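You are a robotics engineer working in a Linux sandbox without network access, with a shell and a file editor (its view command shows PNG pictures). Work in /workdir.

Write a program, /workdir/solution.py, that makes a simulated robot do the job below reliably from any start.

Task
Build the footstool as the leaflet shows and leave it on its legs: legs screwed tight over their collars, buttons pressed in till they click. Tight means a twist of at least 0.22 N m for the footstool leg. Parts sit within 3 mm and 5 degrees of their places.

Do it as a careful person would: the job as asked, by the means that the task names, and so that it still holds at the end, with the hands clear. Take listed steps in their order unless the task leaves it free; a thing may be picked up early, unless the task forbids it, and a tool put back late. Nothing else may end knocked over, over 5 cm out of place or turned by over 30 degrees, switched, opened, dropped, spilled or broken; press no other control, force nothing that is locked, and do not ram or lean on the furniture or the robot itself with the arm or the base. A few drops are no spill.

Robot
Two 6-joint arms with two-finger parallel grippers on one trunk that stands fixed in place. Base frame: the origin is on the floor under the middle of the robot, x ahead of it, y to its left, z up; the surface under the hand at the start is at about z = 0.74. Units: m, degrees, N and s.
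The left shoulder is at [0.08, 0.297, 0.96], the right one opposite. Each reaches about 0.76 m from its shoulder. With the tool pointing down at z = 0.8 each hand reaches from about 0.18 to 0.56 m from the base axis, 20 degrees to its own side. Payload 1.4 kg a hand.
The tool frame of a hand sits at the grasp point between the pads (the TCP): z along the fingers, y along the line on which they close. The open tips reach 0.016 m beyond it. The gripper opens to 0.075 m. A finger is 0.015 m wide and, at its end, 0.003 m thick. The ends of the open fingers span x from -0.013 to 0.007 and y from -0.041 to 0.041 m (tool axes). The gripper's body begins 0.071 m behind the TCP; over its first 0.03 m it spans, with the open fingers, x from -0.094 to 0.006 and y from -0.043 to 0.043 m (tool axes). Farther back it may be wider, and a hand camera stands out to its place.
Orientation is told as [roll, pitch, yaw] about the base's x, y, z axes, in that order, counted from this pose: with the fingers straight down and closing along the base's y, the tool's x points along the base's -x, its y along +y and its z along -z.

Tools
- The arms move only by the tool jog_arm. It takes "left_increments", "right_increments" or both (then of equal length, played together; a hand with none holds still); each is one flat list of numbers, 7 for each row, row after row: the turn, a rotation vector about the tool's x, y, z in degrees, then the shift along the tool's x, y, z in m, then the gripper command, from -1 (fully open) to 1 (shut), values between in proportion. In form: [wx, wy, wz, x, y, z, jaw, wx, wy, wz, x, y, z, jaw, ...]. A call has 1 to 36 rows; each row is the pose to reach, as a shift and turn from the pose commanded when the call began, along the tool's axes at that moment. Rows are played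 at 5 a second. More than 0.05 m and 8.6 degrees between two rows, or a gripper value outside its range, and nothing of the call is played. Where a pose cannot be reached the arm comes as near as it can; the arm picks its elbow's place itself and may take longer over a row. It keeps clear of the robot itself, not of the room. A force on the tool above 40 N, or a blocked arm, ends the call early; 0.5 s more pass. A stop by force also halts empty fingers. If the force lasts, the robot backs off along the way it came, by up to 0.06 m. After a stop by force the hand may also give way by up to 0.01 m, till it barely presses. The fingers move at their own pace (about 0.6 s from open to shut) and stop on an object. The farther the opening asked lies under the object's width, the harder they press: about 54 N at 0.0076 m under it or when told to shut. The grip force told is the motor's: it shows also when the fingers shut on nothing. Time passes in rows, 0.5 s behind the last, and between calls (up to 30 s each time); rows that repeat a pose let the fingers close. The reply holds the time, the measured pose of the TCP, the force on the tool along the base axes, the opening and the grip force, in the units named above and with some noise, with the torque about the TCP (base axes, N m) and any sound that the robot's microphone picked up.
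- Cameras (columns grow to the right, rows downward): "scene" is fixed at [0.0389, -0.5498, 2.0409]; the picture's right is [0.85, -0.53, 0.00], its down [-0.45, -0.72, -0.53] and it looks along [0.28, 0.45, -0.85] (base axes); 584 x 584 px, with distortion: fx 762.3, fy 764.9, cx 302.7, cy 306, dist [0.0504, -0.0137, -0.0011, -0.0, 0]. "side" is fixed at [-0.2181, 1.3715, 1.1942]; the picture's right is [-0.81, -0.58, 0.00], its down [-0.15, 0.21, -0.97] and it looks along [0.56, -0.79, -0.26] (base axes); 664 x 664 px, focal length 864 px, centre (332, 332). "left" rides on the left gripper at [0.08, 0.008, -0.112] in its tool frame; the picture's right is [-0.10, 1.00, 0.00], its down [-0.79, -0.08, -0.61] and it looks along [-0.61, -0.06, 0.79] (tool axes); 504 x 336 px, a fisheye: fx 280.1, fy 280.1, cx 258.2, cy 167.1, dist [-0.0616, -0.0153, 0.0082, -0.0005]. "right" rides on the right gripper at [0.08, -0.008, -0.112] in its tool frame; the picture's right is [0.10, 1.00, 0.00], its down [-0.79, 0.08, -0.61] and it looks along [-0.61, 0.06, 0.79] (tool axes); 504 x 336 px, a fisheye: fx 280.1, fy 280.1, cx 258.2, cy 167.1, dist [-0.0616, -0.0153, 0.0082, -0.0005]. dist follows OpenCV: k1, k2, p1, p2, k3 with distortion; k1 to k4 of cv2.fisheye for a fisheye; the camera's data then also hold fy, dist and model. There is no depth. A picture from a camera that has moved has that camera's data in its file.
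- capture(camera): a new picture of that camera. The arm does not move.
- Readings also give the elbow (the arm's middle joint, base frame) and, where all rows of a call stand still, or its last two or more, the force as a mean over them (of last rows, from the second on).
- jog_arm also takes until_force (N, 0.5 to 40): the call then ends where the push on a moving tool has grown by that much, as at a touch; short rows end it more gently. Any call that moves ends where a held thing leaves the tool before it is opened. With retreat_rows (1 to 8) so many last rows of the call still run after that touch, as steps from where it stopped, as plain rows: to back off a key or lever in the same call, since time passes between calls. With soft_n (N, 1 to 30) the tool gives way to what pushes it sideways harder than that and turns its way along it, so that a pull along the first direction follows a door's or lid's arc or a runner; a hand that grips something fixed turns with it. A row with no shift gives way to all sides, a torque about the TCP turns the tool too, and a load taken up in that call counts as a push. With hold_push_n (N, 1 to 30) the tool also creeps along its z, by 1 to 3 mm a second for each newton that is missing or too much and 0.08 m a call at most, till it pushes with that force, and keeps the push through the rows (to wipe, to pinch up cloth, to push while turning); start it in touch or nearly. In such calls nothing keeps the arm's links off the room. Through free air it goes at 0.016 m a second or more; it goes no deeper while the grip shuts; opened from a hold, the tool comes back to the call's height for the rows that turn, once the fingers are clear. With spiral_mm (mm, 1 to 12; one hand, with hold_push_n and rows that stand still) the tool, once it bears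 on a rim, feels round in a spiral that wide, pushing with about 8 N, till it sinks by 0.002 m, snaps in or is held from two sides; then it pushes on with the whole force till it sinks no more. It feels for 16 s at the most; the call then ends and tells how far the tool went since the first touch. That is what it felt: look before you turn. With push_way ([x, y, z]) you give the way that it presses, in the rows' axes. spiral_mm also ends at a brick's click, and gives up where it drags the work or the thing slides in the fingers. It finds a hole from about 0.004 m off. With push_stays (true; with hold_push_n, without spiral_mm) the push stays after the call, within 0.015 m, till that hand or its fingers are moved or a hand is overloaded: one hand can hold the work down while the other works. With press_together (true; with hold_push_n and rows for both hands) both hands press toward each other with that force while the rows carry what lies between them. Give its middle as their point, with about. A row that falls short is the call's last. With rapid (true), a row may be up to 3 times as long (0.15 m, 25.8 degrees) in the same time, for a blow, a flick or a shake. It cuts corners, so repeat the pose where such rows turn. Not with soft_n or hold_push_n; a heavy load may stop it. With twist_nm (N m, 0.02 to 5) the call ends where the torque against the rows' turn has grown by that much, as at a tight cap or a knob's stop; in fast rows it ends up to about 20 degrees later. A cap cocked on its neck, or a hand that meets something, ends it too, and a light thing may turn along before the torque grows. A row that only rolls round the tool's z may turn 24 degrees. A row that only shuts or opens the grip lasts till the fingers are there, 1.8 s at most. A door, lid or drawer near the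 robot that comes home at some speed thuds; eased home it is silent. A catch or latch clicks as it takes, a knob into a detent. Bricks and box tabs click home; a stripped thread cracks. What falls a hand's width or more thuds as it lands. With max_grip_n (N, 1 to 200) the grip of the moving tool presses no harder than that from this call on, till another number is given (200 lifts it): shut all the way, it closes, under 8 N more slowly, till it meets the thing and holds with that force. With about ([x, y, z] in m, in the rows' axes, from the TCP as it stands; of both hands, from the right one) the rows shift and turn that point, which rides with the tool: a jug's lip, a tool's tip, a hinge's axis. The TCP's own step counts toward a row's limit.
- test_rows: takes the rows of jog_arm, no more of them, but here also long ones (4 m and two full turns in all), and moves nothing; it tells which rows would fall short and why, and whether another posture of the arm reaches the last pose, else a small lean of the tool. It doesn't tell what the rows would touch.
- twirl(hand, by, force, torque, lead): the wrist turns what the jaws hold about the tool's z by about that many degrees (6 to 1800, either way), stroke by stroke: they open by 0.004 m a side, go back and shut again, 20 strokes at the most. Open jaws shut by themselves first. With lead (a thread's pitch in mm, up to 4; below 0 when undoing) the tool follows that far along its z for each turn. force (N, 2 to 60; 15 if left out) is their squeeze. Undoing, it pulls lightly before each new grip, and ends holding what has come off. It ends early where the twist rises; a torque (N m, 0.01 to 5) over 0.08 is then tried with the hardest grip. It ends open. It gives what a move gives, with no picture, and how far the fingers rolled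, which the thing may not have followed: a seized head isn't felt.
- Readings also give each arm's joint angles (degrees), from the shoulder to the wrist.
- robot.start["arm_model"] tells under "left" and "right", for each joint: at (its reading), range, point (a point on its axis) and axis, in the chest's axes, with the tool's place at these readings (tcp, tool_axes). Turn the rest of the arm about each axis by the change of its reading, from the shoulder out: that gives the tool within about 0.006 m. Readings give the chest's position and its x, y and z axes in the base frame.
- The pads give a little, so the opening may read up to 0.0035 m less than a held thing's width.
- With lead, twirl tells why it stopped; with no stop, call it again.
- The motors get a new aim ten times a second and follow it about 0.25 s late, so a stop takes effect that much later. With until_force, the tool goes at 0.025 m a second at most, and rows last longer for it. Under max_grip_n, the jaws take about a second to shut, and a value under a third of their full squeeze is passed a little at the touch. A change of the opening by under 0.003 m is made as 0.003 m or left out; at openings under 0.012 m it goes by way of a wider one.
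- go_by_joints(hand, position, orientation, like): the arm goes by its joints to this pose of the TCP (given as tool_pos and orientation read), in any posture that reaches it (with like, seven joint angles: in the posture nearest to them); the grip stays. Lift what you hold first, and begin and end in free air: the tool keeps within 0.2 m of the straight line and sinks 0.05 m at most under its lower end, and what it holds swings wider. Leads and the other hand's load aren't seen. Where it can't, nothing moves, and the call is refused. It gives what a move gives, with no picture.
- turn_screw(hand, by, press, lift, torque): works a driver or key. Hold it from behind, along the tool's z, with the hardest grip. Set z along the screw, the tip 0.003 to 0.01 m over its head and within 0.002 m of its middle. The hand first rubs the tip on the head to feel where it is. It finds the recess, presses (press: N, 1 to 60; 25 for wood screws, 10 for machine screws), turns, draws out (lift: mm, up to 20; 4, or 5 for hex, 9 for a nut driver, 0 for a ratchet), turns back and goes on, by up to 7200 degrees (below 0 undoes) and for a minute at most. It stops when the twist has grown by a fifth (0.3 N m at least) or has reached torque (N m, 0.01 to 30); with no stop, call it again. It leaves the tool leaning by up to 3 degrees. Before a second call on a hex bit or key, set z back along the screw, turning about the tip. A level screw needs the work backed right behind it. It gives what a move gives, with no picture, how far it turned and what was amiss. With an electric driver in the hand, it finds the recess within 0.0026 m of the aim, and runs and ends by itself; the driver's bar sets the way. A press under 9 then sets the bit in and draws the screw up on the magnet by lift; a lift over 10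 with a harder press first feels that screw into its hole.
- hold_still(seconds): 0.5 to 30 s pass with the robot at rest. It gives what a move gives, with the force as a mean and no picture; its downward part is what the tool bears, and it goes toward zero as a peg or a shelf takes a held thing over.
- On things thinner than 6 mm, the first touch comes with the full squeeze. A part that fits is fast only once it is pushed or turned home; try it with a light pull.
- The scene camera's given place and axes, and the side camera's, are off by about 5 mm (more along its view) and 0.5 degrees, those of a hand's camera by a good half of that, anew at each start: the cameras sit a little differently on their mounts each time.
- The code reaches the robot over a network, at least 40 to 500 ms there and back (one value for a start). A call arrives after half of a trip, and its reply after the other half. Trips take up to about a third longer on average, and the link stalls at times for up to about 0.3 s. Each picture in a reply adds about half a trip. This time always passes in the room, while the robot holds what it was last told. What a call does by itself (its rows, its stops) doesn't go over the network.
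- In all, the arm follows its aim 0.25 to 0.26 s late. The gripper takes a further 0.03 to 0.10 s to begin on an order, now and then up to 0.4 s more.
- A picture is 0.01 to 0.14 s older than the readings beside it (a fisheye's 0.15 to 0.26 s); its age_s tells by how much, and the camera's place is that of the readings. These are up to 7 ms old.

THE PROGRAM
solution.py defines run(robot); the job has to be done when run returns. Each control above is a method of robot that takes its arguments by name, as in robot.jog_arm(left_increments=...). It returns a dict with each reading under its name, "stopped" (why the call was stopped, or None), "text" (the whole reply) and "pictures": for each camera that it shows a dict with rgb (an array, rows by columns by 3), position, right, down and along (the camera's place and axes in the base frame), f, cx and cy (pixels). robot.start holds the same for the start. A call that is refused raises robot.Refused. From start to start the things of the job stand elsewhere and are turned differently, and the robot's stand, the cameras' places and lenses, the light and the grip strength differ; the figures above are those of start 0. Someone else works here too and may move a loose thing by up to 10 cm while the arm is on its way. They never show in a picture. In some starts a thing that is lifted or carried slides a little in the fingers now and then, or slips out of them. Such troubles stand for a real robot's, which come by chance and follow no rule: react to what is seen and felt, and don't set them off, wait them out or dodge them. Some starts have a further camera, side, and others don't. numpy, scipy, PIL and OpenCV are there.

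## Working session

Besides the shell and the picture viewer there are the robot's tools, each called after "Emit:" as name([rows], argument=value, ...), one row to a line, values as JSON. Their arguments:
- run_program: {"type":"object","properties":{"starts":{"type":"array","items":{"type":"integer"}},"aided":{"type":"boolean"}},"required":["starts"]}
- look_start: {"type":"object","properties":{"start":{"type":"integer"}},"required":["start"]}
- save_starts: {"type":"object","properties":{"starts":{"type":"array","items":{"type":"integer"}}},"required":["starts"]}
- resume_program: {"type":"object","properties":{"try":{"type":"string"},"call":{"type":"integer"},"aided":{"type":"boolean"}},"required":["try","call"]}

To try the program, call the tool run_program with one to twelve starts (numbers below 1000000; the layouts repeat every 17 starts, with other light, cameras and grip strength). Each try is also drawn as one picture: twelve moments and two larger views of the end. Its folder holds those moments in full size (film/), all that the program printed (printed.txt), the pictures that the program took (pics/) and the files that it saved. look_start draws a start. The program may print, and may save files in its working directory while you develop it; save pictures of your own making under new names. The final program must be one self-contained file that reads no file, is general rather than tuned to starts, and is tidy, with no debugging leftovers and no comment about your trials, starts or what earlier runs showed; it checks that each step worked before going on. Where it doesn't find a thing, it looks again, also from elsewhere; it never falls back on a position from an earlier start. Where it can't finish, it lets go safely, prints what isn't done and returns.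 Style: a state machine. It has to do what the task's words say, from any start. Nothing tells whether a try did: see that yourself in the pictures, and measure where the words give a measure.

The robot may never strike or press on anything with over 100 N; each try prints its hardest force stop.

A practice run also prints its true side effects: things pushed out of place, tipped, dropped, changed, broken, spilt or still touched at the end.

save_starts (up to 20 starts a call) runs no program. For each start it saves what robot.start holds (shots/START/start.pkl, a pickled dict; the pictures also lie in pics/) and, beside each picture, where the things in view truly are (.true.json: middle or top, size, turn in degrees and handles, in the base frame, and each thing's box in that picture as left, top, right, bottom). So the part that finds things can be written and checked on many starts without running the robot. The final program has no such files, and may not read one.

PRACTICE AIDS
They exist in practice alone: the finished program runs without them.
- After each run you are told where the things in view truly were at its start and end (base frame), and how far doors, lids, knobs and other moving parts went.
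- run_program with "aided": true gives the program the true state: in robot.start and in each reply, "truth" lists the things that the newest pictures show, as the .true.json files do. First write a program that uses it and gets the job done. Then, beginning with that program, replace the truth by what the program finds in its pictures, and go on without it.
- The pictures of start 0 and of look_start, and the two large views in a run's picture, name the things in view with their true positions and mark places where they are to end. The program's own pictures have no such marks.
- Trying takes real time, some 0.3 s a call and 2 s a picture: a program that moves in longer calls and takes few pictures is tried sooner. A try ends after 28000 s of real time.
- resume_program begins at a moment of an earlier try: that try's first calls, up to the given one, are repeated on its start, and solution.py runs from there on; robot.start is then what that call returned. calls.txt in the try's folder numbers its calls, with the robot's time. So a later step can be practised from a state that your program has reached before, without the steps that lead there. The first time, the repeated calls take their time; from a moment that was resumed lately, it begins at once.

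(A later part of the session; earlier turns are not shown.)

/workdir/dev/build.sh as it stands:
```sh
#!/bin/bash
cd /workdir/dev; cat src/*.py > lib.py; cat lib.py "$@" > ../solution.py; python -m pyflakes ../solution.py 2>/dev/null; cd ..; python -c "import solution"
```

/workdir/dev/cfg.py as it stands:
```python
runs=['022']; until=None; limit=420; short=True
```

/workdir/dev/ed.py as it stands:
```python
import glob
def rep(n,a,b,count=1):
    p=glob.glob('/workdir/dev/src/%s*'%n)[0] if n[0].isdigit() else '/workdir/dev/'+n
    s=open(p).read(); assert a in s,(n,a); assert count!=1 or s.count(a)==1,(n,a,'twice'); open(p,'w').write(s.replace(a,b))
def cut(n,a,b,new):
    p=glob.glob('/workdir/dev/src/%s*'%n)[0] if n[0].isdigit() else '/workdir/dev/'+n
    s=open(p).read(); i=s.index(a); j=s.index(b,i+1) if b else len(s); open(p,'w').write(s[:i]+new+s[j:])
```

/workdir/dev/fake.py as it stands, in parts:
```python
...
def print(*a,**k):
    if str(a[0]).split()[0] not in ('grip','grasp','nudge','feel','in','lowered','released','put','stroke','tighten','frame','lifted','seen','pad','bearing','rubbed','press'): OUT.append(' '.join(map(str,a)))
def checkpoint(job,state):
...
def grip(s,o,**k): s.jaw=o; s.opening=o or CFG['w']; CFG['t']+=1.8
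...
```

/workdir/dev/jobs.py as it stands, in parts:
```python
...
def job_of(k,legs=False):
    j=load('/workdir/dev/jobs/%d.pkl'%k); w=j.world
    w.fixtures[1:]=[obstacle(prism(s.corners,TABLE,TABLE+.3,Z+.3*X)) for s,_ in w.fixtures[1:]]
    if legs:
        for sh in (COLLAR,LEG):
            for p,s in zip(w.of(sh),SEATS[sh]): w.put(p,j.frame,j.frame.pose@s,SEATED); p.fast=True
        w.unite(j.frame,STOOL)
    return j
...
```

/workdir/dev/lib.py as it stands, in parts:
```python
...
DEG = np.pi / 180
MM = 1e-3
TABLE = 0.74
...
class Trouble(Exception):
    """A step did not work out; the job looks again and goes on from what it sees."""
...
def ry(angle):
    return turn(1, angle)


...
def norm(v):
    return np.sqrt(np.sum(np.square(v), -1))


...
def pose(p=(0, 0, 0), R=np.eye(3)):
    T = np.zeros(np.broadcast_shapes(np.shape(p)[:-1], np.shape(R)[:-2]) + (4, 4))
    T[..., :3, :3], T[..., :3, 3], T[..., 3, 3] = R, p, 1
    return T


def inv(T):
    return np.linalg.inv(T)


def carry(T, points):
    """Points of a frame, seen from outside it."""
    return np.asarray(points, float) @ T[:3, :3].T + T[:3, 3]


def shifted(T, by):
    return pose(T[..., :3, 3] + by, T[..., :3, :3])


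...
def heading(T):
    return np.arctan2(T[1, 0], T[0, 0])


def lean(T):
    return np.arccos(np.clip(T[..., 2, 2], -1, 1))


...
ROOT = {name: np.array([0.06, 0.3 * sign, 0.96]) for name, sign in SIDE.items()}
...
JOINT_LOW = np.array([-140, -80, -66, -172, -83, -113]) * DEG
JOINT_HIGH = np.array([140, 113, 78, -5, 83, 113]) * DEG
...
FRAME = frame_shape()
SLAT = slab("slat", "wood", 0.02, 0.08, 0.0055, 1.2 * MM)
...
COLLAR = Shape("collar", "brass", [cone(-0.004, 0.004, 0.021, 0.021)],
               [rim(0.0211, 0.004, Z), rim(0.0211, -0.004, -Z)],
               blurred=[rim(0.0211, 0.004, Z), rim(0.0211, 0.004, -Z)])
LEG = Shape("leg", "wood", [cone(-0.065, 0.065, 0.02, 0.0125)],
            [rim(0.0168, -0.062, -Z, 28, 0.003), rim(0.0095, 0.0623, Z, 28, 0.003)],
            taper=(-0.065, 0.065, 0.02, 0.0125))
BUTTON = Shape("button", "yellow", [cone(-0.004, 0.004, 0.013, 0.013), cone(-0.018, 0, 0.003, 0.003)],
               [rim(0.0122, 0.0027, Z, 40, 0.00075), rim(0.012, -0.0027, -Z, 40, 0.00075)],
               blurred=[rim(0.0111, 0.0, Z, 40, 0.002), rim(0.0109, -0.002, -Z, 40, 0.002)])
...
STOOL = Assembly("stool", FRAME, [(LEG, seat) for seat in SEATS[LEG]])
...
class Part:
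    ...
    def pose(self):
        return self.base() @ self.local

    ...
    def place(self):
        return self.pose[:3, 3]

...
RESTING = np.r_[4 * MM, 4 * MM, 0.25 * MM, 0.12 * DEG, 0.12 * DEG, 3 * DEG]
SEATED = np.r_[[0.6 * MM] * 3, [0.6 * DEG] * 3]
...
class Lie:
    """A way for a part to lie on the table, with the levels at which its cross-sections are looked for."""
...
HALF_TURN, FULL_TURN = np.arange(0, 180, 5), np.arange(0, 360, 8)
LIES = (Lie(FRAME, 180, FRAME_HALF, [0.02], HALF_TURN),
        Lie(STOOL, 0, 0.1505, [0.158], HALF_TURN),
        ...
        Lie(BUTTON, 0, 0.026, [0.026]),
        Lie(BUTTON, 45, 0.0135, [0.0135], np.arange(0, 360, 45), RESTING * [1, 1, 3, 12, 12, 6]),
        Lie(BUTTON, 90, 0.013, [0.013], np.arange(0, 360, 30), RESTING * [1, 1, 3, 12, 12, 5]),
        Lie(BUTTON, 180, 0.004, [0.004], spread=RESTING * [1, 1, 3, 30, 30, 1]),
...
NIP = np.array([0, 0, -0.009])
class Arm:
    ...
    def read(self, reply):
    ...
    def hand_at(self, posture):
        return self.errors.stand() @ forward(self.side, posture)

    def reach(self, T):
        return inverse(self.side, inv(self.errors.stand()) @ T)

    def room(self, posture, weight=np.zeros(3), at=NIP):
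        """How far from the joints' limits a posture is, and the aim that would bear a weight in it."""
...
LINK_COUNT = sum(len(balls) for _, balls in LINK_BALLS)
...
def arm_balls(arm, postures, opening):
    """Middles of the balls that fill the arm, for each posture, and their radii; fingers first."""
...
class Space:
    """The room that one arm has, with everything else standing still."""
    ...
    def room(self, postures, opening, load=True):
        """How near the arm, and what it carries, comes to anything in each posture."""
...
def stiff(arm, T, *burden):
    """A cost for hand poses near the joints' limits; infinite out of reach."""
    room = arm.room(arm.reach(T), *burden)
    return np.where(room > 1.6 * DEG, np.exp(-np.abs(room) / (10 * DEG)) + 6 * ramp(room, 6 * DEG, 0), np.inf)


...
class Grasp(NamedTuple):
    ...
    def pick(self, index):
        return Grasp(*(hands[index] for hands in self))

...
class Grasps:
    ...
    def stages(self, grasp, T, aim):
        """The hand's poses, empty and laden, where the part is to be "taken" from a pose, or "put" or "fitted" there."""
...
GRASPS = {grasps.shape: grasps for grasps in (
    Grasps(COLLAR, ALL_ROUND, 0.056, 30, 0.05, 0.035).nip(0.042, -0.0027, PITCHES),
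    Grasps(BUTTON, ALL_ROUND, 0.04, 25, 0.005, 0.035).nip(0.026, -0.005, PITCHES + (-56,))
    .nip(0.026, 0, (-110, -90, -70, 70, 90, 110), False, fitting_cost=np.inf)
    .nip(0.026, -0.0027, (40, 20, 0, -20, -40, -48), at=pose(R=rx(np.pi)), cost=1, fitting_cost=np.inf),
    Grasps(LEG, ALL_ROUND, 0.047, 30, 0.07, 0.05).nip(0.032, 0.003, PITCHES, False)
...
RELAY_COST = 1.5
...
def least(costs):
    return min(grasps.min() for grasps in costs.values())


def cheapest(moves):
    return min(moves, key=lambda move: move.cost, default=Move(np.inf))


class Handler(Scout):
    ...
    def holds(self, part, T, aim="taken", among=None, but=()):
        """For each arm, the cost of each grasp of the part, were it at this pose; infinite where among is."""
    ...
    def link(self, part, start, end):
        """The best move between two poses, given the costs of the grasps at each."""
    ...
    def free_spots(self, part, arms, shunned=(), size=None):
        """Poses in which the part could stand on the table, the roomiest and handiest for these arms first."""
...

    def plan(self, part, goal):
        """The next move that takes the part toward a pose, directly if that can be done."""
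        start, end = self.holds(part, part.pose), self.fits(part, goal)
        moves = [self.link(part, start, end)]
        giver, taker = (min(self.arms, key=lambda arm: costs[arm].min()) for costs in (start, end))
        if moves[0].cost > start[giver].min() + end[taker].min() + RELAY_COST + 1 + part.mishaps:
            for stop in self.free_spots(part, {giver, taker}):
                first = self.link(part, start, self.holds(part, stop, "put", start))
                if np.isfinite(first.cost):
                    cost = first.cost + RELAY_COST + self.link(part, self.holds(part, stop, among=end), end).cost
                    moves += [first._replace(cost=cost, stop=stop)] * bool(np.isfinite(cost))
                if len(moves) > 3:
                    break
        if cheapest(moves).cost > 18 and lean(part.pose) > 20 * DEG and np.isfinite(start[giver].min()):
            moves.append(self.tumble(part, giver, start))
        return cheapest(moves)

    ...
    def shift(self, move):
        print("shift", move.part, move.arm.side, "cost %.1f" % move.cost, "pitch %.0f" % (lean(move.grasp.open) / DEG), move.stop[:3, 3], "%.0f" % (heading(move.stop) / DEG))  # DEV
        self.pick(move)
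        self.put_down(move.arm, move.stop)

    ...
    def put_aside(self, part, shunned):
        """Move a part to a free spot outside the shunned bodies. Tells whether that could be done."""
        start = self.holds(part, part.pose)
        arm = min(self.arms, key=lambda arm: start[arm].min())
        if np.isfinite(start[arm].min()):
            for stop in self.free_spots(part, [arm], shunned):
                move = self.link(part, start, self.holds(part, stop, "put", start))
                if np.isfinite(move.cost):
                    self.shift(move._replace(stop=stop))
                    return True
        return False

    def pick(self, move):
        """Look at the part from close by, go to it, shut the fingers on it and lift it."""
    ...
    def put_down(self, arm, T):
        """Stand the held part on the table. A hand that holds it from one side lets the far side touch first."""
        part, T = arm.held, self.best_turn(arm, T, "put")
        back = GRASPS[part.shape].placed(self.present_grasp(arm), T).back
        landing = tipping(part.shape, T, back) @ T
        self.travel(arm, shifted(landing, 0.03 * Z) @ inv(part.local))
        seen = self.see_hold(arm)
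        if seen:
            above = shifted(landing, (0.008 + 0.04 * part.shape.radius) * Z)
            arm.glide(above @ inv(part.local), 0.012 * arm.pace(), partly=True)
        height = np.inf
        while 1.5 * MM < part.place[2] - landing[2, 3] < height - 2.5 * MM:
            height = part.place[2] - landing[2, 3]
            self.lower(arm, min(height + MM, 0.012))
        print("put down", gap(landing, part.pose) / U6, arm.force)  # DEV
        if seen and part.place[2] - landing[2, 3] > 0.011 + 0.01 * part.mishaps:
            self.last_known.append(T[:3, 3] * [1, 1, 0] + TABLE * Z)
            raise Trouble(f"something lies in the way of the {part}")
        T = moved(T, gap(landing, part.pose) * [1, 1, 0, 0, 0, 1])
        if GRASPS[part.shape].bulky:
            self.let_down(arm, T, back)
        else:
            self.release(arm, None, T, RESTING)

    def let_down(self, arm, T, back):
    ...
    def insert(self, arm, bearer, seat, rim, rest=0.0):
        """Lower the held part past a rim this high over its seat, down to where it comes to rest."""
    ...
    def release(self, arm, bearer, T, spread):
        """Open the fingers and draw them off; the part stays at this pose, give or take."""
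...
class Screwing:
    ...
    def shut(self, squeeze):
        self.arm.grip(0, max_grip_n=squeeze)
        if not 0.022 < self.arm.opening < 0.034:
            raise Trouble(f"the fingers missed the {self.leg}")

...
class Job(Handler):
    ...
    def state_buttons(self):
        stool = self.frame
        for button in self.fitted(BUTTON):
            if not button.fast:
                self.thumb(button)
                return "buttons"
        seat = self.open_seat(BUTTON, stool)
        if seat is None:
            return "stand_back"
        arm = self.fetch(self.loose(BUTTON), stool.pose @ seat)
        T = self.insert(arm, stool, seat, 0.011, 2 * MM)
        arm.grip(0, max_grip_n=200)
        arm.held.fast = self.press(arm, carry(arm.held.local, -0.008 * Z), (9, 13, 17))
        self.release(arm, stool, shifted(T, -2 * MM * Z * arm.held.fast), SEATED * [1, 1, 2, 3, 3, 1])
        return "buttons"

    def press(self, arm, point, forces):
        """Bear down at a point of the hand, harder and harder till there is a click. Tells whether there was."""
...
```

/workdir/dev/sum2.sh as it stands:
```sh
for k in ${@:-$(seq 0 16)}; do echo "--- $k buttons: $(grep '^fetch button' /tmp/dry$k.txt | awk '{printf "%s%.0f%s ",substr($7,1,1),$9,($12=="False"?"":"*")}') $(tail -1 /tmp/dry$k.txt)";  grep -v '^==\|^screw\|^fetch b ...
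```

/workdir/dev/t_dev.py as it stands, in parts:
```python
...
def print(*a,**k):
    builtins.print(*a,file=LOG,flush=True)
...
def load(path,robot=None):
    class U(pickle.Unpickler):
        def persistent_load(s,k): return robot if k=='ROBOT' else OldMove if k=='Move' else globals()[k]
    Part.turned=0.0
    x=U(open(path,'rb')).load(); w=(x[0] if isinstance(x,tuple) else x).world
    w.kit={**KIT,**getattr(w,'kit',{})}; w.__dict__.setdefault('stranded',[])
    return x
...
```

```bash
cd /workdir/dev; python - <<'E'
from ed import *
rep('90','''        T = self.insert(arm, stool, seat, 0.011, 2 * MM)
        arm.grip(0, max_grip_n=200)
        arm.held.fast = self.press(arm, carry(arm.held.local, -0.008 * Z), (9, 13, 17))
        self.release(arm, stool, shifted(T, -2 * MM * Z * arm.held.fast), SEATED * [1, 1, 2, 3, 3, 1])
''','''        button, T = arm.held, self.insert(arm, stool, seat, 0.011)
        arm.grip(0, max_grip_n=200)
        button.fast = self.press(arm, carry(button.local, -0.008 * Z), [10])
        if not button.fast and button.place[2] > T[2, 3] + 5 * MM:
            raise Trouble(f"the {button} stands beside its hole")
        self.release(arm, stool, T, SEATED * [1, 1, 2, 3, 3, 1])
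''')
rep('60','''            for stop in self.free_spots(part, {giver, taker}):
                first = self.link(part, start, self.holds(part, stop, "put", start))
                if np.isfinite(first.cost):
                    cost = first.cost + RELAY_COST + self.link(part, self.holds(part, stop, among=end), end).cost
                    moves += [first._replace(cost=cost, stop=stop)] * bool(np.isfinite(cost))
                if len(moves) > 3:
                    break
''','''            moves += islice(self.relays(part, start, self.free_spots(part, {giver, taker}), end), 3)
''')
rep('60','''    def plan(self, part, goal):
''','''    def relays(self, part, start, spots, end):
        """Moves that leave a part at one of these spots, fit to be taken on. A button would topple, so it is laid down."""
        for spot in spots if np.isfinite(least(start) + least(end)) else ():
            moves = []
            for stop in shifted(TOPPLED.poses, [*spot[:2, 3], TABLE]) if part.shape is BUTTON else [spot]:
                move = self.link(part, start, self.holds(part, stop, "put", start))
                if np.isfinite(move.cost):
                    onward = self.link(part, self.holds(part, stop, among=end), end)
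                    moves.append(move._replace(cost=move.cost + RELAY_COST + onward.cost, stop=stop))
            if np.isfinite(cheapest(moves).cost):
                yield cheapest(moves)

    def plan(self, part, goal):
''')
rep('60','''        if np.isfinite(start[arm].min()):
            for stop in self.free_spots(part, [arm], shunned):
                move = self.link(part, start, self.holds(part, stop, "put", start))
                if np.isfinite(move.cost):
                    self.shift(move._replace(stop=stop))
                    return True
        return False
''','''        move = next(self.relays(part, start, self.free_spots(part, [arm], shunned), start), None)
        if move:
            self.shift(move)
        return bool(move)
''')
rep('60','''            self.release(arm, None, T, RESTING)
''','''            self.release(arm, None, T, TOPPLED.spread if lean(T) > 20 * DEG else RESTING)
''')
rep('35','''LIES = (Lie(FRAME''','''TOPPLED = Lie(BUTTON, 45, 0.0135, [0.0135], np.arange(0, 360, 45), RESTING * [1, 1, 3, 12, 12, 6])
LIES = (Lie(FRAME''')
rep('35','''        Lie(BUTTON, 45, 0.0135, [0.0135], np.arange(0, 360, 45), RESTING * [1, 1, 3, 12, 12, 6]),
''','''        TOPPLED,
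''')
E
bash build.sh t_dev.py; grep -h "find button" ../runs/0[12]*/log.txt | awk '{print $4}' | sort -n | uniq -c | tr '\n' ';'; grep -h "find button tilt [345]" ../runs/02*/log.txt | head -20
(time timeout 560 python fake.py) 2>&1 | tail -4; bash sum2.sh
```

```text
    140 0;     18 tilt;      1 9;      1 21;      1 35;      5 43;      3 44;      2 45;      1 178;  find button tilt 44 [523.76 -53.79 753.32] match 0.89
  find button tilt 43 [228.33 634.42 753.53] match 0.88
  find button tilt 43 [ 432.89 -334.77  753.61] match 0.88
  find button tilt 45 [ 311.18 -355.39  753.68] match 0.74
  find button tilt 45 [ 644.98 -428.22  753.63] match 0.68
  find button tilt 44 [ 618.91 -311.04  753.36] match 0.87
  find button tilt 43 [306.07   8.42 753.08] match 0.91
  find button tilt 43 [270.84  64.87 753.46] match 0.88
  find button tilt 35 [274.03  71.7  755.67] match 0.88
  find button tilt 44 [475.63  45.44 753.41] match 0.89

real	3m41.327s
user	7m8.440s
sys	0m5.718s
--- 0 buttons: l3 l2 l3* l1 l1 l1 l1 r3* l2 l1  == end cpu 28 t 1379
 left 3.4 pitch 170 [0.49 0.38 0.84] 135;let down 11 [ 5.37  5.37 -0.52 -3.09  3.09  0.  ] [-0.7 -0.2 -0.4]; left 11.5 pitch 90 [0.51 0.33 0.89] 150;let down 11 [ 5.87 10.2   6.48 -3.8   2.19 -0.  ] [-0.7 -0.2 -0.4];rest 8.517861259632049 [0.91 1.48 0.98 5.15];slat left 1.3 pitch 28;slat left 1.1 pitch 28;pad left 5.1 pitch 71;
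--- 1 buttons: l2 l1 l1 l0 l1 r2 r4* l1 r2* l0  == end cpu 23 t 1367
 left 3.0 pitch 170 [0.44 0.16 0.84] 38;let down 10 [ 6.18 -8.05 -0.25  4.63  3.55 -0.  ] [1.7 2.7 1. ]; left 5.2 pitch 90 [0.44 0.23 0.89] 30;let down 11 [  5.87 -10.2    6.48   3.8    2.19   0.  ] [1.7 2.7 1. ];rest 3.263938746056868 [0.11 0.41 0.5  2.24];slat left 0.6 pitch 28;slat left 0.3 pitch 20;pad left 2.2 pitch 72;
--- 2 buttons: l2 r4* l1 r4* l1 l1 l1 r3* l0 r2* l1 l2  == end cpu 25 t 1517
 left 3.2 pitch 170 [0.51 0.33 0.84] 128;let down 12 [ 4.06  3.11 -0.42 -1.78  2.31  0.  ] [0.  0.6 0.1]; left 13.2 pitch 90 [0.54 0.33 0.89] 128;let down 10 [12.52  9.63  8.43 -3.56  4.63  0.  ] [0.  0.6 0.1]; left 8.3 pitch 35 [0.49 0.35 0.89] 52;let down 14 [-0.  0.  0.  0.  0.  0.] [0.  0.6 0.1];rest 6.13712866835594 [0.47 0.97 3.48 1.22];slat left 1.1 pitch 28;slat left 5.9 pitch 52;
--- 3 buttons:  == end cpu 29 t 844
 left 3.0 pitch 170 [ 0.37 -0.1   0.84] 7;let down 12 [ 0.67 -5.07 -0.42  2.89  0.38 -0.  ] [-0.7  0.2  0. ]; right 6.6 pitch 28 [ 0.37 -0.03  0.89] 172;turn_over: the right arm cannot reach [ 0.36 -0.1   0.92]; right 7.4 pitch 28 [ 0.37 -0.03  0.89] 172;turn_over: the right arm cannot reach [ 0.36 -0.1   0.92]; right 8.2 pitch 40 [ 0.37 -0.03  0.89] 172;turn_over: the right arm cannot reach [ 0.36 -0.13  0.92];
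--- 4 buttons: l1 r3* l1 l0 l1 r2* l1 r1 r3* l1 r1  == end cpu 28 t 1426
 left 3.4 pitch 170 [0.42 0.11 0.84] 98;let down 10 [10.07  1.33 -0.25 -0.76  5.78  0.  ] [0.8 1.9 2. ]; left 15.9 pitch 90 [0.46 0.07 0.89] 112;let down 12 [ 7.2   2.99  4.42 -1.12  2.7  -0.  ] [0.8 1.9 2. ]; left 6.9 pitch 28 [0.42 0.14 0.89] 15;let down 14 [ 0.  0.  0.  0. -0.  0.] [0.8 1.9 2. ];rest 4.9321840395208945 [0.13 0.33 0.41 4.06];slat left 0.4 pitch 20;slat left 0.3 pitch 20;
--- 5 buttons: r4 r4* l1 r3* r1 l1 r3* l1 r1 r3* l1 r2  == end cpu 31 t 1477
 left 3.0 pitch 170 [0.39 0.09 0.84] 90;let down 10 [10.15 -0.   -0.25 -0.    5.83 -0.  ] [2.1 1.2 1.1]; left 15.9 pitch 90 [0.46 0.07 0.89] 128;let down 13 [ 3.07  2.36  2.26 -0.89  1.16 -0.  ] [2.1 1.2 1.1];rest 11.710046617491628 [3.22 1.53 1.49 5.47];slat left 3.5 pitch 30;slat left 0.6 pitch 28;pad left 5.5 pitch 71;
--- 6 buttons:  == end cpu 8 t 783
turn_over: there is no room to turn the stool over;
--- 7 buttons: l3 l2 l1 l2 l0 r3* l1 r2* l0 r2* l0  == end cpu 23 t 1540
 left 3.9 pitch 170 [0.46 0.19 0.84] 45;let down 11 [ 5.37 -5.37 -0.52  3.09  3.09 -0.  ] [ 0.   0.6 -0.4]; left 5.5 pitch 90 [0.46 0.26 0.89] 23;let down 11 [  4.49 -10.88   6.47   4.05   1.67  -0.  ] [ 0.   0.6 -0.4];rest 3.460914518066745 [0.29 0.66 0.8  1.72];slat left 1.0 pitch 28;slat left 0.4 pitch 28;pad left 1.7 pitch 74;
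--- 8 buttons: l3 l1 r4* l2 l1 r2 r2* l1 r3* l1 r2  == end cpu 40 t 1601
shift leg right 3.4 pitch 44 [ 0.55 -0.1   0.8 ] -0; left 3.3 pitch 170 [0.51 0.16 0.84] 105;let down 10 [ 9.81  2.63 -0.25 -1.51  5.63  0.  ] [-0.1  0.4  0. ]; left 18.1 pitch 90 [0.54 0.07 0.89] 120;let down 11 [10.19  5.9   6.48 -2.2   3.79  0.  ] [-0.1  0.4  0. ]; left 16.3 pitch 44 [0.51 0.11 0.89] 38;let down 14 [ 0. -0.  0. -0. -0. -0.] [-0.1  0.4  0. ];rest 11.946317570479625 [1.66 0.58 0.54 9.17];slat left 0.6 pitch 28;
--- 9 buttons: l1 l3 r3* l1 l2 l1 r2* l0 l2 r3* l0  == end cpu 29 t 1312
 left 3.0 pitch 170 [0.46 0.21 0.84] 45;let down 10 [ 7.18 -7.18 -0.25  4.12  4.12 -0.  ] [1.1 2.5 2.3]; left 12.8 pitch 90 [0.44 0.28 0.89] 7;let down 12 [ 1.01 -7.73  4.42  2.9   0.38 -0.  ] [1.1 2.5 2.3];rest 9.278454162128078 [0.14 1.13 0.81 7.21];slat left 1.1 pitch 10;slat left 0.8 pitch 0;pad left 7.2 pitch 74;
--- 10 buttons: l4 r4* l1 r2 l1 r3 l1 r2* l0 r2* l0  == end cpu 30 t 1485
 left 3.0 pitch 170 [0.46 0.16 0.84] 38;let down 10 [ 6.18 -8.05 -0.25  4.63  3.55 -0.  ] [ 0.1 -0.3  0. ]; right 16.5 pitch 44 [0.49 0.14 0.89] 105;let down 14 [ 0.  0.  0.  0. -0. -0.] [ 0.7 -0.3 -0.7];rest 11.720462545312092 [2.49 0.58 1.89 6.75];slat left 0.7 pitch 28;slat left 1.8 pitch 28;pad left 6.8 pitch 67;
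--- 11 buttons:  == end cpu 24 t 870
 left 3.1 pitch 170 [0.42 0.16 0.84] 38;let down 10 [ 6.18 -8.05 -0.25  4.63  3.55 -0.  ] [ 0.3  0.3 -0.3]; left 14.3 pitch 90 [0.44 0.16 0.89] 15;let down 11 [  3.03 -11.37   6.48   4.24   1.13  -0.  ] [ 0.3  0.3 -0.3];rest 22.63750347894951 [0.28 9.84 9.84 2.68];slats: no hand can bring the slat to its place;
--- 12 buttons: r5* l2 l2 r4* l1 r4* l1 r2 r3* l1 r1  == end cpu 23 t 1388
 left 3.0 pitch 170 [0.46 0.16 0.84] 38;let down 10 [ 6.18 -8.05 -0.25  4.63  3.55 -0.  ] [ 1.3  0.9 -0.4]; left 7.4 pitch 90 [0.46 0.14 0.89] 0;let down 11 [ -0.01 -11.77   6.48   4.38  -0.    -0.  ] [ 1.3  0.9 -0.4];rest 4.94391493261202 [0.65 0.79 0.9  2.6 ];slat left 1.2 pitch 28;slat left 0.5 pitch 28;pad left 2.6 pitch 74;buttons: no hand can bring the button to its place;
--- 13 buttons:  == end cpu 34 t 846
 left 2.9 pitch 170 [ 0.44 -0.03  0.84] 23;let down 12 [ 1.96 -4.72 -0.42  2.69  1.12 -0.  ] [-0.2  0.5 -0.2]; right 15.4 pitch 40 [0.42 0.11 0.89] 52;let down 14 [ 0. -0.  0. -0. -0. -0.] [-0.4  0.2  0.5]; left 29.6 pitch 20 [0.42 0.07 0.89] 38;let down 14 [ 0. -0.  0. -0. -0. -0.] [-0.2  0.5 -0.2];rest 26.49660826252376 [2.22 9.75 9.75 4.79];slats: no hand can bring the slat to its place;
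--- 14 buttons: r3 r1 l2 r1 r3* l1 r3* l1 r3* l1 r1  == end cpu 30 t 1493
 left 3.0 pitch 170 [ 0.44 -0.01  0.84] 23;let down 12 [ 1.96 -4.72 -0.42  2.69  1.12 -0.  ] [1.7 2.6 2. ]; right 10.9 pitch 35 [0.42 0.09 0.89] 128;let down 14 [ 0.  0.  0.  0. -0.  0.] [ 0.9 -2.   1.7];rest 7.43799298647491 [0.88 0.99 2.65 2.91];slat left 1.3 pitch 28;slat left 2.8 pitch 35;pad left 2.9 pitch 74;
--- 15 buttons: l3 l2 r5* l2 l1 r5* l1 r2* l1 r2* l1 r3  == end cpu 24 t 1464
 left 3.2 pitch 170 [0.44 0.14 0.84] 98;let down 11 [ 7.54  0.99 -0.52 -0.57  4.34  0.  ] [0.9 1.6 1.8]; left 9.0 pitch 90 [0.51 0.19 0.89] 52;let down 13 [ 3.07 -2.35  2.26  0.89  1.16 -0.  ] [0.9 1.6 1.8];rest 4.7139181563489005 [0.89 0.57 0.64 2.62];slat left 0.7 pitch 28;slat left 0.5 pitch 28;pad left 2.6 pitch 71;
--- 16 buttons:  == end cpu 6 t 665
legs: no hand can bring the leg to its place;
```

```bash
cd /workdir/dev; sed -i "s/'rubbed','press')/'rubbed','press','let')/" fake.py; for k in 3 6 12 16; do echo "--- $k"; grep -v '^screw\|let down\|fetch collar' /tmp/dry$k.txt | cut -c1-130 | uniq | tail -9; done
```

```text
--- 3
== turn_over cpu 6 t 760
shift stool at [0.413, 0.091, 0.753] left cost 3.0 pitch 170 [ 0.37 -0.1   0.84] 7
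shift stool at [0.368, -0.102, 0.841] right cost 6.6 pitch 28 [ 0.37 -0.03  0.89] 172
turn_over: the right arm cannot reach [ 0.36 -0.1   0.92]
shift stool at [0.368, -0.102, 0.841] right cost 7.4 pitch 28 [ 0.37 -0.03  0.89] 172
turn_over: the right arm cannot reach [ 0.36 -0.1   0.92]
shift stool at [0.368, -0.102, 0.841] right cost 8.2 pitch 40 [ 0.37 -0.03  0.89] 172
turn_over: the right arm cannot reach [ 0.36 -0.13  0.92]
== end cpu 29 t 844
--- 6
== legs cpu 4 t 255
fetch leg at [0.503, -0.19, 0.805] right cost 0.5 pitch 28 False
fetch leg at [0.605, -0.181, 0.805] right cost 2.6 pitch 35 [0.28 0.03 0.8 ]
fetch leg at [0.275, 0.03, 0.805] left cost 0.4 pitch 28 False
fetch leg at [0.23, -0.407, 0.805] right cost 0.2 pitch 0 False
fetch leg at [0.386, -0.504, 0.805] right cost 0.8 pitch 28 False
== turn_over cpu 7 t 778
turn_over: there is no room to turn the stool over
== end cpu 8 t 783
--- 12
fetch button at [0.275, -0.09, 0.754] left cost 0.9 pitch 28 False
fetch button at [0.748, -0.194, 0.759] right cost 4.0 pitch 56 [ 0.28 -0.09  0.75]
fetch button at [0.275, -0.09, 0.754] left cost 0.8 pitch 28 False
fetch button at [0.578, -0.297, 0.758] right cost 2.1 pitch 35 False
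fetch button at [0.338, -0.316, 0.758] right cost 3.0 pitch 20 [ 0.28 -0.09  0.75]
fetch button at [0.275, -0.09, 0.754] left cost 1.1 pitch 28 False
fetch button at [0.425, -0.33, 0.754] right cost 1.0 pitch 28 False
buttons: no hand can bring the button at [0.73, -0.028, 0.758] to its place
== end cpu 23 t 1388
--- 16
shift frame at [0.481, 0.226, 0.752] left cost 0.8 pitch 170 [0.42 0.31 0.75] 90
== legs cpu 3 t 251
fetch leg at [0.505, 0.028, 0.805] left cost 0.6 pitch 28 False
fetch leg at [0.6, -0.031, 0.805] right cost 2.8 pitch 40 [0.37 0.09 0.8 ]
fetch leg at [0.365, 0.09, 0.805] left cost 0.4 pitch 20 False
fetch leg at [0.51, -0.252, 0.805] right cost 2.2 pitch 28 [0.37 0.09 0.8 ]
fetch leg at [0.365, 0.09, 0.805] left cost 0.2 pitch 10 False
legs: no hand can bring the leg at [0.801, -0.085, 0.805] to its place
== end cpu 6 t 665
```

View /workdir/view/a.png

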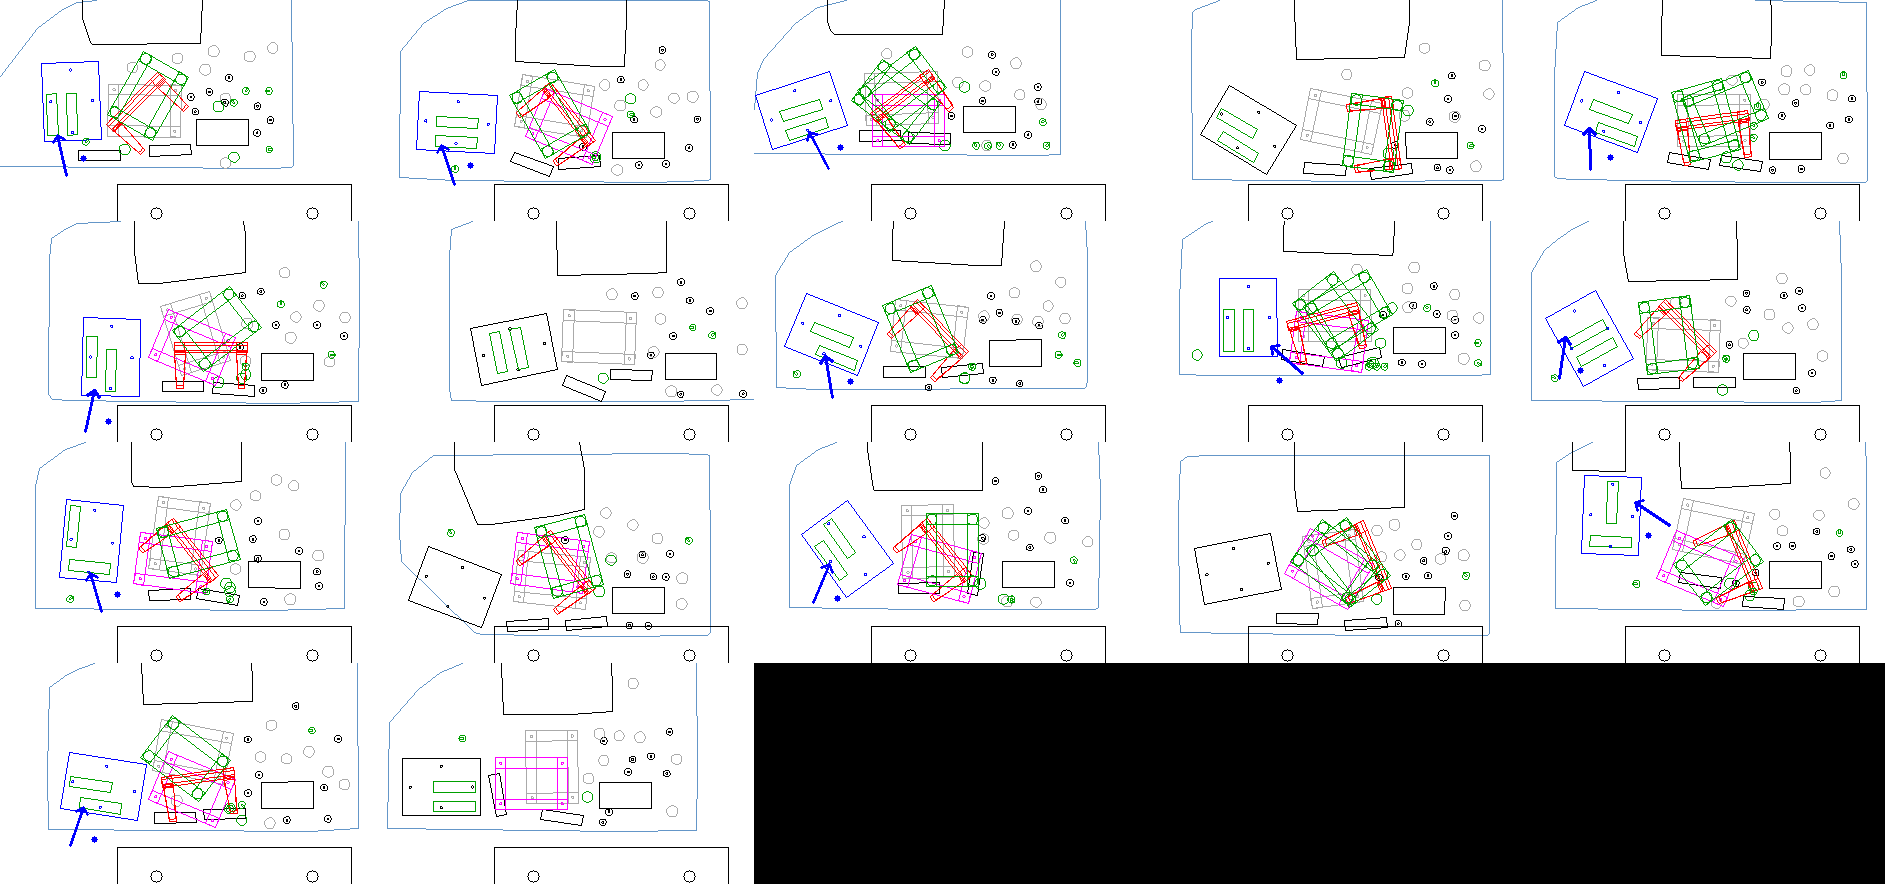

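```bash
cd /workdir/dev; cat > tmp.py <<'E'
exec(open('/workdir/dev/jobs.py').read())
j=job_of(12); a=j.arms[0]
for p in (-48,-52,-56,-60,-65,-70,-75):
    r=np.arange(.6,.8,.002); R=ry(p*DEG)
    for z in (.745,.758,.845):
        T=pose(ROOT['right']*[1,1,0]+r[:,None]*X+z*Z-R@NIP,R); ok=np.isfinite(stiff(a,T)); print(p,z,r[ok].max().round(3),end=' | ')
    print()
print(JOINT_LOW/DEG,JOINT_HIGH/DEG)
for k in range(17):
    j=job_of(k); o=[]
    for p in j.world.parts:
        if p.shape in (BUTTON,COLLAR,LEG,SLAT):
            d=min(norm((p.place-r)[:2]) for r in ROOT.values()); c=least(j.holds(p,p.pose,but=[q for q in j.world.parts if q.shape.radius<.1]))
            if d>.66 or c>4: o.append('%s(%.2f %.2f) %.3f c%.1f'%(p.shape.name,*p.place[:2],d,c))
    print(k,*o)
j=load('/workdir/dev/jobs/6_turn_over.pkl'); p=j.frame; g=GRASPS[STOOL]; a=j.arms[1]
print(p,heading(p.pose)/DEG)
for row in np.flatnonzero(g.all.side[:,0]):
  for t in (0,1):
    gr=g.all.pick((row,t)); e,l=g.stages(gr,p.pose,'taken'); sp=Space(j.world,a,[p],alone=True); Q=a.reach(np.array(e+l))
    print(row,t,gr.side,Q[0]/DEG,a.room(Q)/DEG,sp.room(Q,.06)/MM)
E
python tmp.py
```

```text
-48 0.745 0.694 | -48 0.758 0.694 | -48 0.845 0.688 | 
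-52 0.745 0.708 | -52 0.758 0.708 | -52 0.845 0.704 | 
-56 0.745 0.72 | -56 0.758 0.72 | -56 0.845 0.718 | 
-60 0.745 0.73 | -60 0.758 0.732 | -60 0.845 0.73 | 
-65 0.745 0.742 | -65 0.758 0.744 | -65 0.845 0.746 | 
-70 0.745 0.75 | -70 0.758 0.752 | -70 0.845 0.758 | 
-75 0.745 0.756 | -75 0.758 0.76 | -75 0.845 0.768 | 
[-140.  -80.  -66. -172.  -83. -113.] [140. 113.  78.  -5.  83. 113.]
0 collar(0.68 0.08) 0.661 c1.0
1
2 button(0.67 -0.02) 0.672 c1.1
3
4
5
6
7
8 leg(0.69 0.03) 0.689 c0.9
9
10 leg(0.73 -0.16) 0.687 c1.1
11 slat(0.18 0.32) 0.117 cinf slat(0.18 0.09) 0.239 cinf
12 button(0.73 -0.03) 0.722 cinf button(0.75 -0.19) 0.696 c1.2
13 slat(0.20 0.26) 0.145 cinf slat(0.18 -0.00) 0.319 cinf
14 leg(0.76 -0.32) 0.702 c1.3
15
16 leg(0.80 -0.09) 0.771 cinf
stool at [0.432, 0.045, 0.753] -92.32445906480824
0 0 1.0 [-45.53  49.86  -2.24 -40.28   6.93 -46.41] [25.31 24.37 25.29 24.73] [ 5.73 51.81  5.7  36.7 ]
0 1 1.0 [-23.09  64.59 -31.23 -36.37  -9.48 111.05] [-3.   -2.98 -3.   -2.99] [-1000. -1000. -1000. -1000.]
1 0 1.0 [-45.74  51.9   -4.27 -36.74  10.5  -45.67] [24.5  22.47 24.47 23.99] [ 5.81 51.88  5.78 36.78]
1 1 1.0 [-22.87  64.42 -29.26 -39.97 -14.16 111.2 ] [-3.14 -3.13 -3.15 -3.14] [-1000. -1000. -1000. -1000.]
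2 0 -1.0 [-45.53  49.86  -2.24 -40.28   6.93 -46.41] [25.31 24.37 25.29 24.73] [ 5.73 51.81  5.7  36.7 ]
2 1 -1.0 [-23.09  64.59 -31.23 -36.37  -9.48 111.05] [-3.   -2.98 -3.   -2.99] [-1000. -1000. -1000. -1000.]
3 0 -1.0 [-45.74  51.9   -4.27 -36.74  10.5  -45.67] [24.5  22.47 24.47 23.99] [ 5.81 51.88  5.78 36.78]
3 1 -1.0 [-22.87  64.42 -29.26 -39.97 -14.16 111.2 ] [-3.14 -3.13 -3.15 -3.14] [-1000. -1000. -1000. -1000.]
26 0 1.0 [-32.28  36.12  24.18 -64.8   -8.88 120.35] [-12.29 -12.26 -12.29 -12.27] [-1000. -1000. -1000. -1000.]
26 1 1.0 [-34.03    nan    nan    nan   8.25 -57.93] [-57.3 -57.3 -57.3 -57.3] [-1000. -1000. -1000. -1000.]
27 0 1.0 [-31.99  36.6   25.59 -69.21 -13.22 120.55] [-12.49 -12.46 -12.49 -12.47] [-1000. -1000. -1000. -1000.]
27 1 1.0 [-34.22    nan    nan    nan  12.45 -57.25] [-57.3 -57.3 -57.3 -57.3] [-1000. -1000. -1000. -1000.]
28 0 -1.0 [-32.28  36.12  24.18 -64.8   -8.88 120.35] [-12.29 -12.26 -12.29 -12.27] [-1000. -1000. -1000. -1000.]
28 1 -1.0 [-34.03    nan    nan    nan   8.25 -57.93] [-57.3 -57.3 -57.3 -57.3] [-1000. -1000. -1000. -1000.]
29 0 -1.0 [-31.99  36.6   25.59 -69.21 -13.22 120.55] [-12.49 -12.46 -12.49 -12.47] [-1000. -1000. -1000. -1000.]
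29 1 -1.0 [-34.22    nan    nan    nan  12.45 -57.25] [-57.3 -57.3 -57.3 -57.3] [-1000. -1000. -1000. -1000.]
```

```bash
cd /workdir/dev; cat > tmp.py <<'E'
exec(open('/workdir/dev/jobs.py').read())
import json
for k,nm in ((16,'leg'),(12,'button')):
    for f in glob.glob('/workdir/shots/%d/**/*scene*.true.json'%k,recursive=True)[:1]:
        d=json.load(open(f)); d=d if isinstance(d,list) else d.get('things',d)
        print(k,[(t['name'],t.get('centre') or t.get('middle') or t.get('top')) for t in d if nm in t['name']])
j=load('/workdir/dev/jobs/6_turn_over.pkl'); p=j.frame; g=GRASPS[STOOL]; a=j.arms[1]
for row in (0,1):
  load_=carry(inv(g.all.shut[row,0]),STOOL.skin)
  for q5 in (-30,0,30):
    o=[]
    for q6 in (0,20,30,40,45,50,55,60,90):
        Q=np.array([[0,50,0,-40,q5,q6]])*DEG; m,r=arm_balls(a,Q,.04); P=carry(a.hand_at(Q[0]),load_)
        o.append((cdist(P,m[0,-LINK_COUNT:])-r[-LINK_COUNT:]).min()/MM)
    print(row,q5,np.array(o).round())
a=job_of(16).arms[0]
for p in (-75,-80,-85,-90):
    r=np.arange(.4,.8,.002); R=ry(p*DEG)
    T=pose(ROOT['right']*[1,1,0]+r[:,None]*X+.855*Z-R@NIP,R); ok=np.isfinite(stiff(a,T)); print(p,r[ok].min().round(3),r[ok].max().round(3),(arm_balls(a,a.reach(T[ok][-1:]),.047)[0][0,:,2]-arm_balls(a,a.reach(T[ok][-1:]),.047)[1]).min())
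E
python tmp.py
```

```text
16 [('leg collar', [0.607, 0.043, 0.744]), ('leg collar', [0.435, 0.086, 0.744]), ('leg collar', [0.593, -0.112, 0.744]), ('leg collar', [0.31, -0.234, 0.744]), ('footstool leg', [0.504, 0.027, 0.805]), ('footstool leg', [0.598, -0.032, 0.805]), ('footstool leg', [0.798, -0.086, 0.805]), ('footstool leg', [0.508, -0.251, 0.805])]
12 [('footstool button', [0.746, -0.194, 0.751]), ('footstool button', [0.728, -0.029, 0.751]), ('footstool button', [0.508, 0.02, 0.751]), ('footstool button', [0.473, -0.16, 0.751])]
0 -30 [-30. -28. -18.  -8.  -3.   2.   7.  12.  39.]
0 0 [-30. -28. -18.  -8.  -3.   2.   7.  12.  39.]
0 30 [-30. -28. -18.  -8.  -3.   2.   7.  12.  27.]
1 -30 [-25. -25. -17.  -8.  -3.   2.   6.  11.  36.]
1 0 [-25. -25. -17.  -8.  -3.   2.   6.  11.  36.]
1 30 [-25. -25. -17.  -8.  -4.  -3.  -1.   1.  16.]
-75 0.402 0.772 0.7853521099310762
-80 0.482 0.78 0.7727223404069717
-85 0.546 0.786 0.760574152080466
-90 0.598 0.788 0.7489999999999999
```

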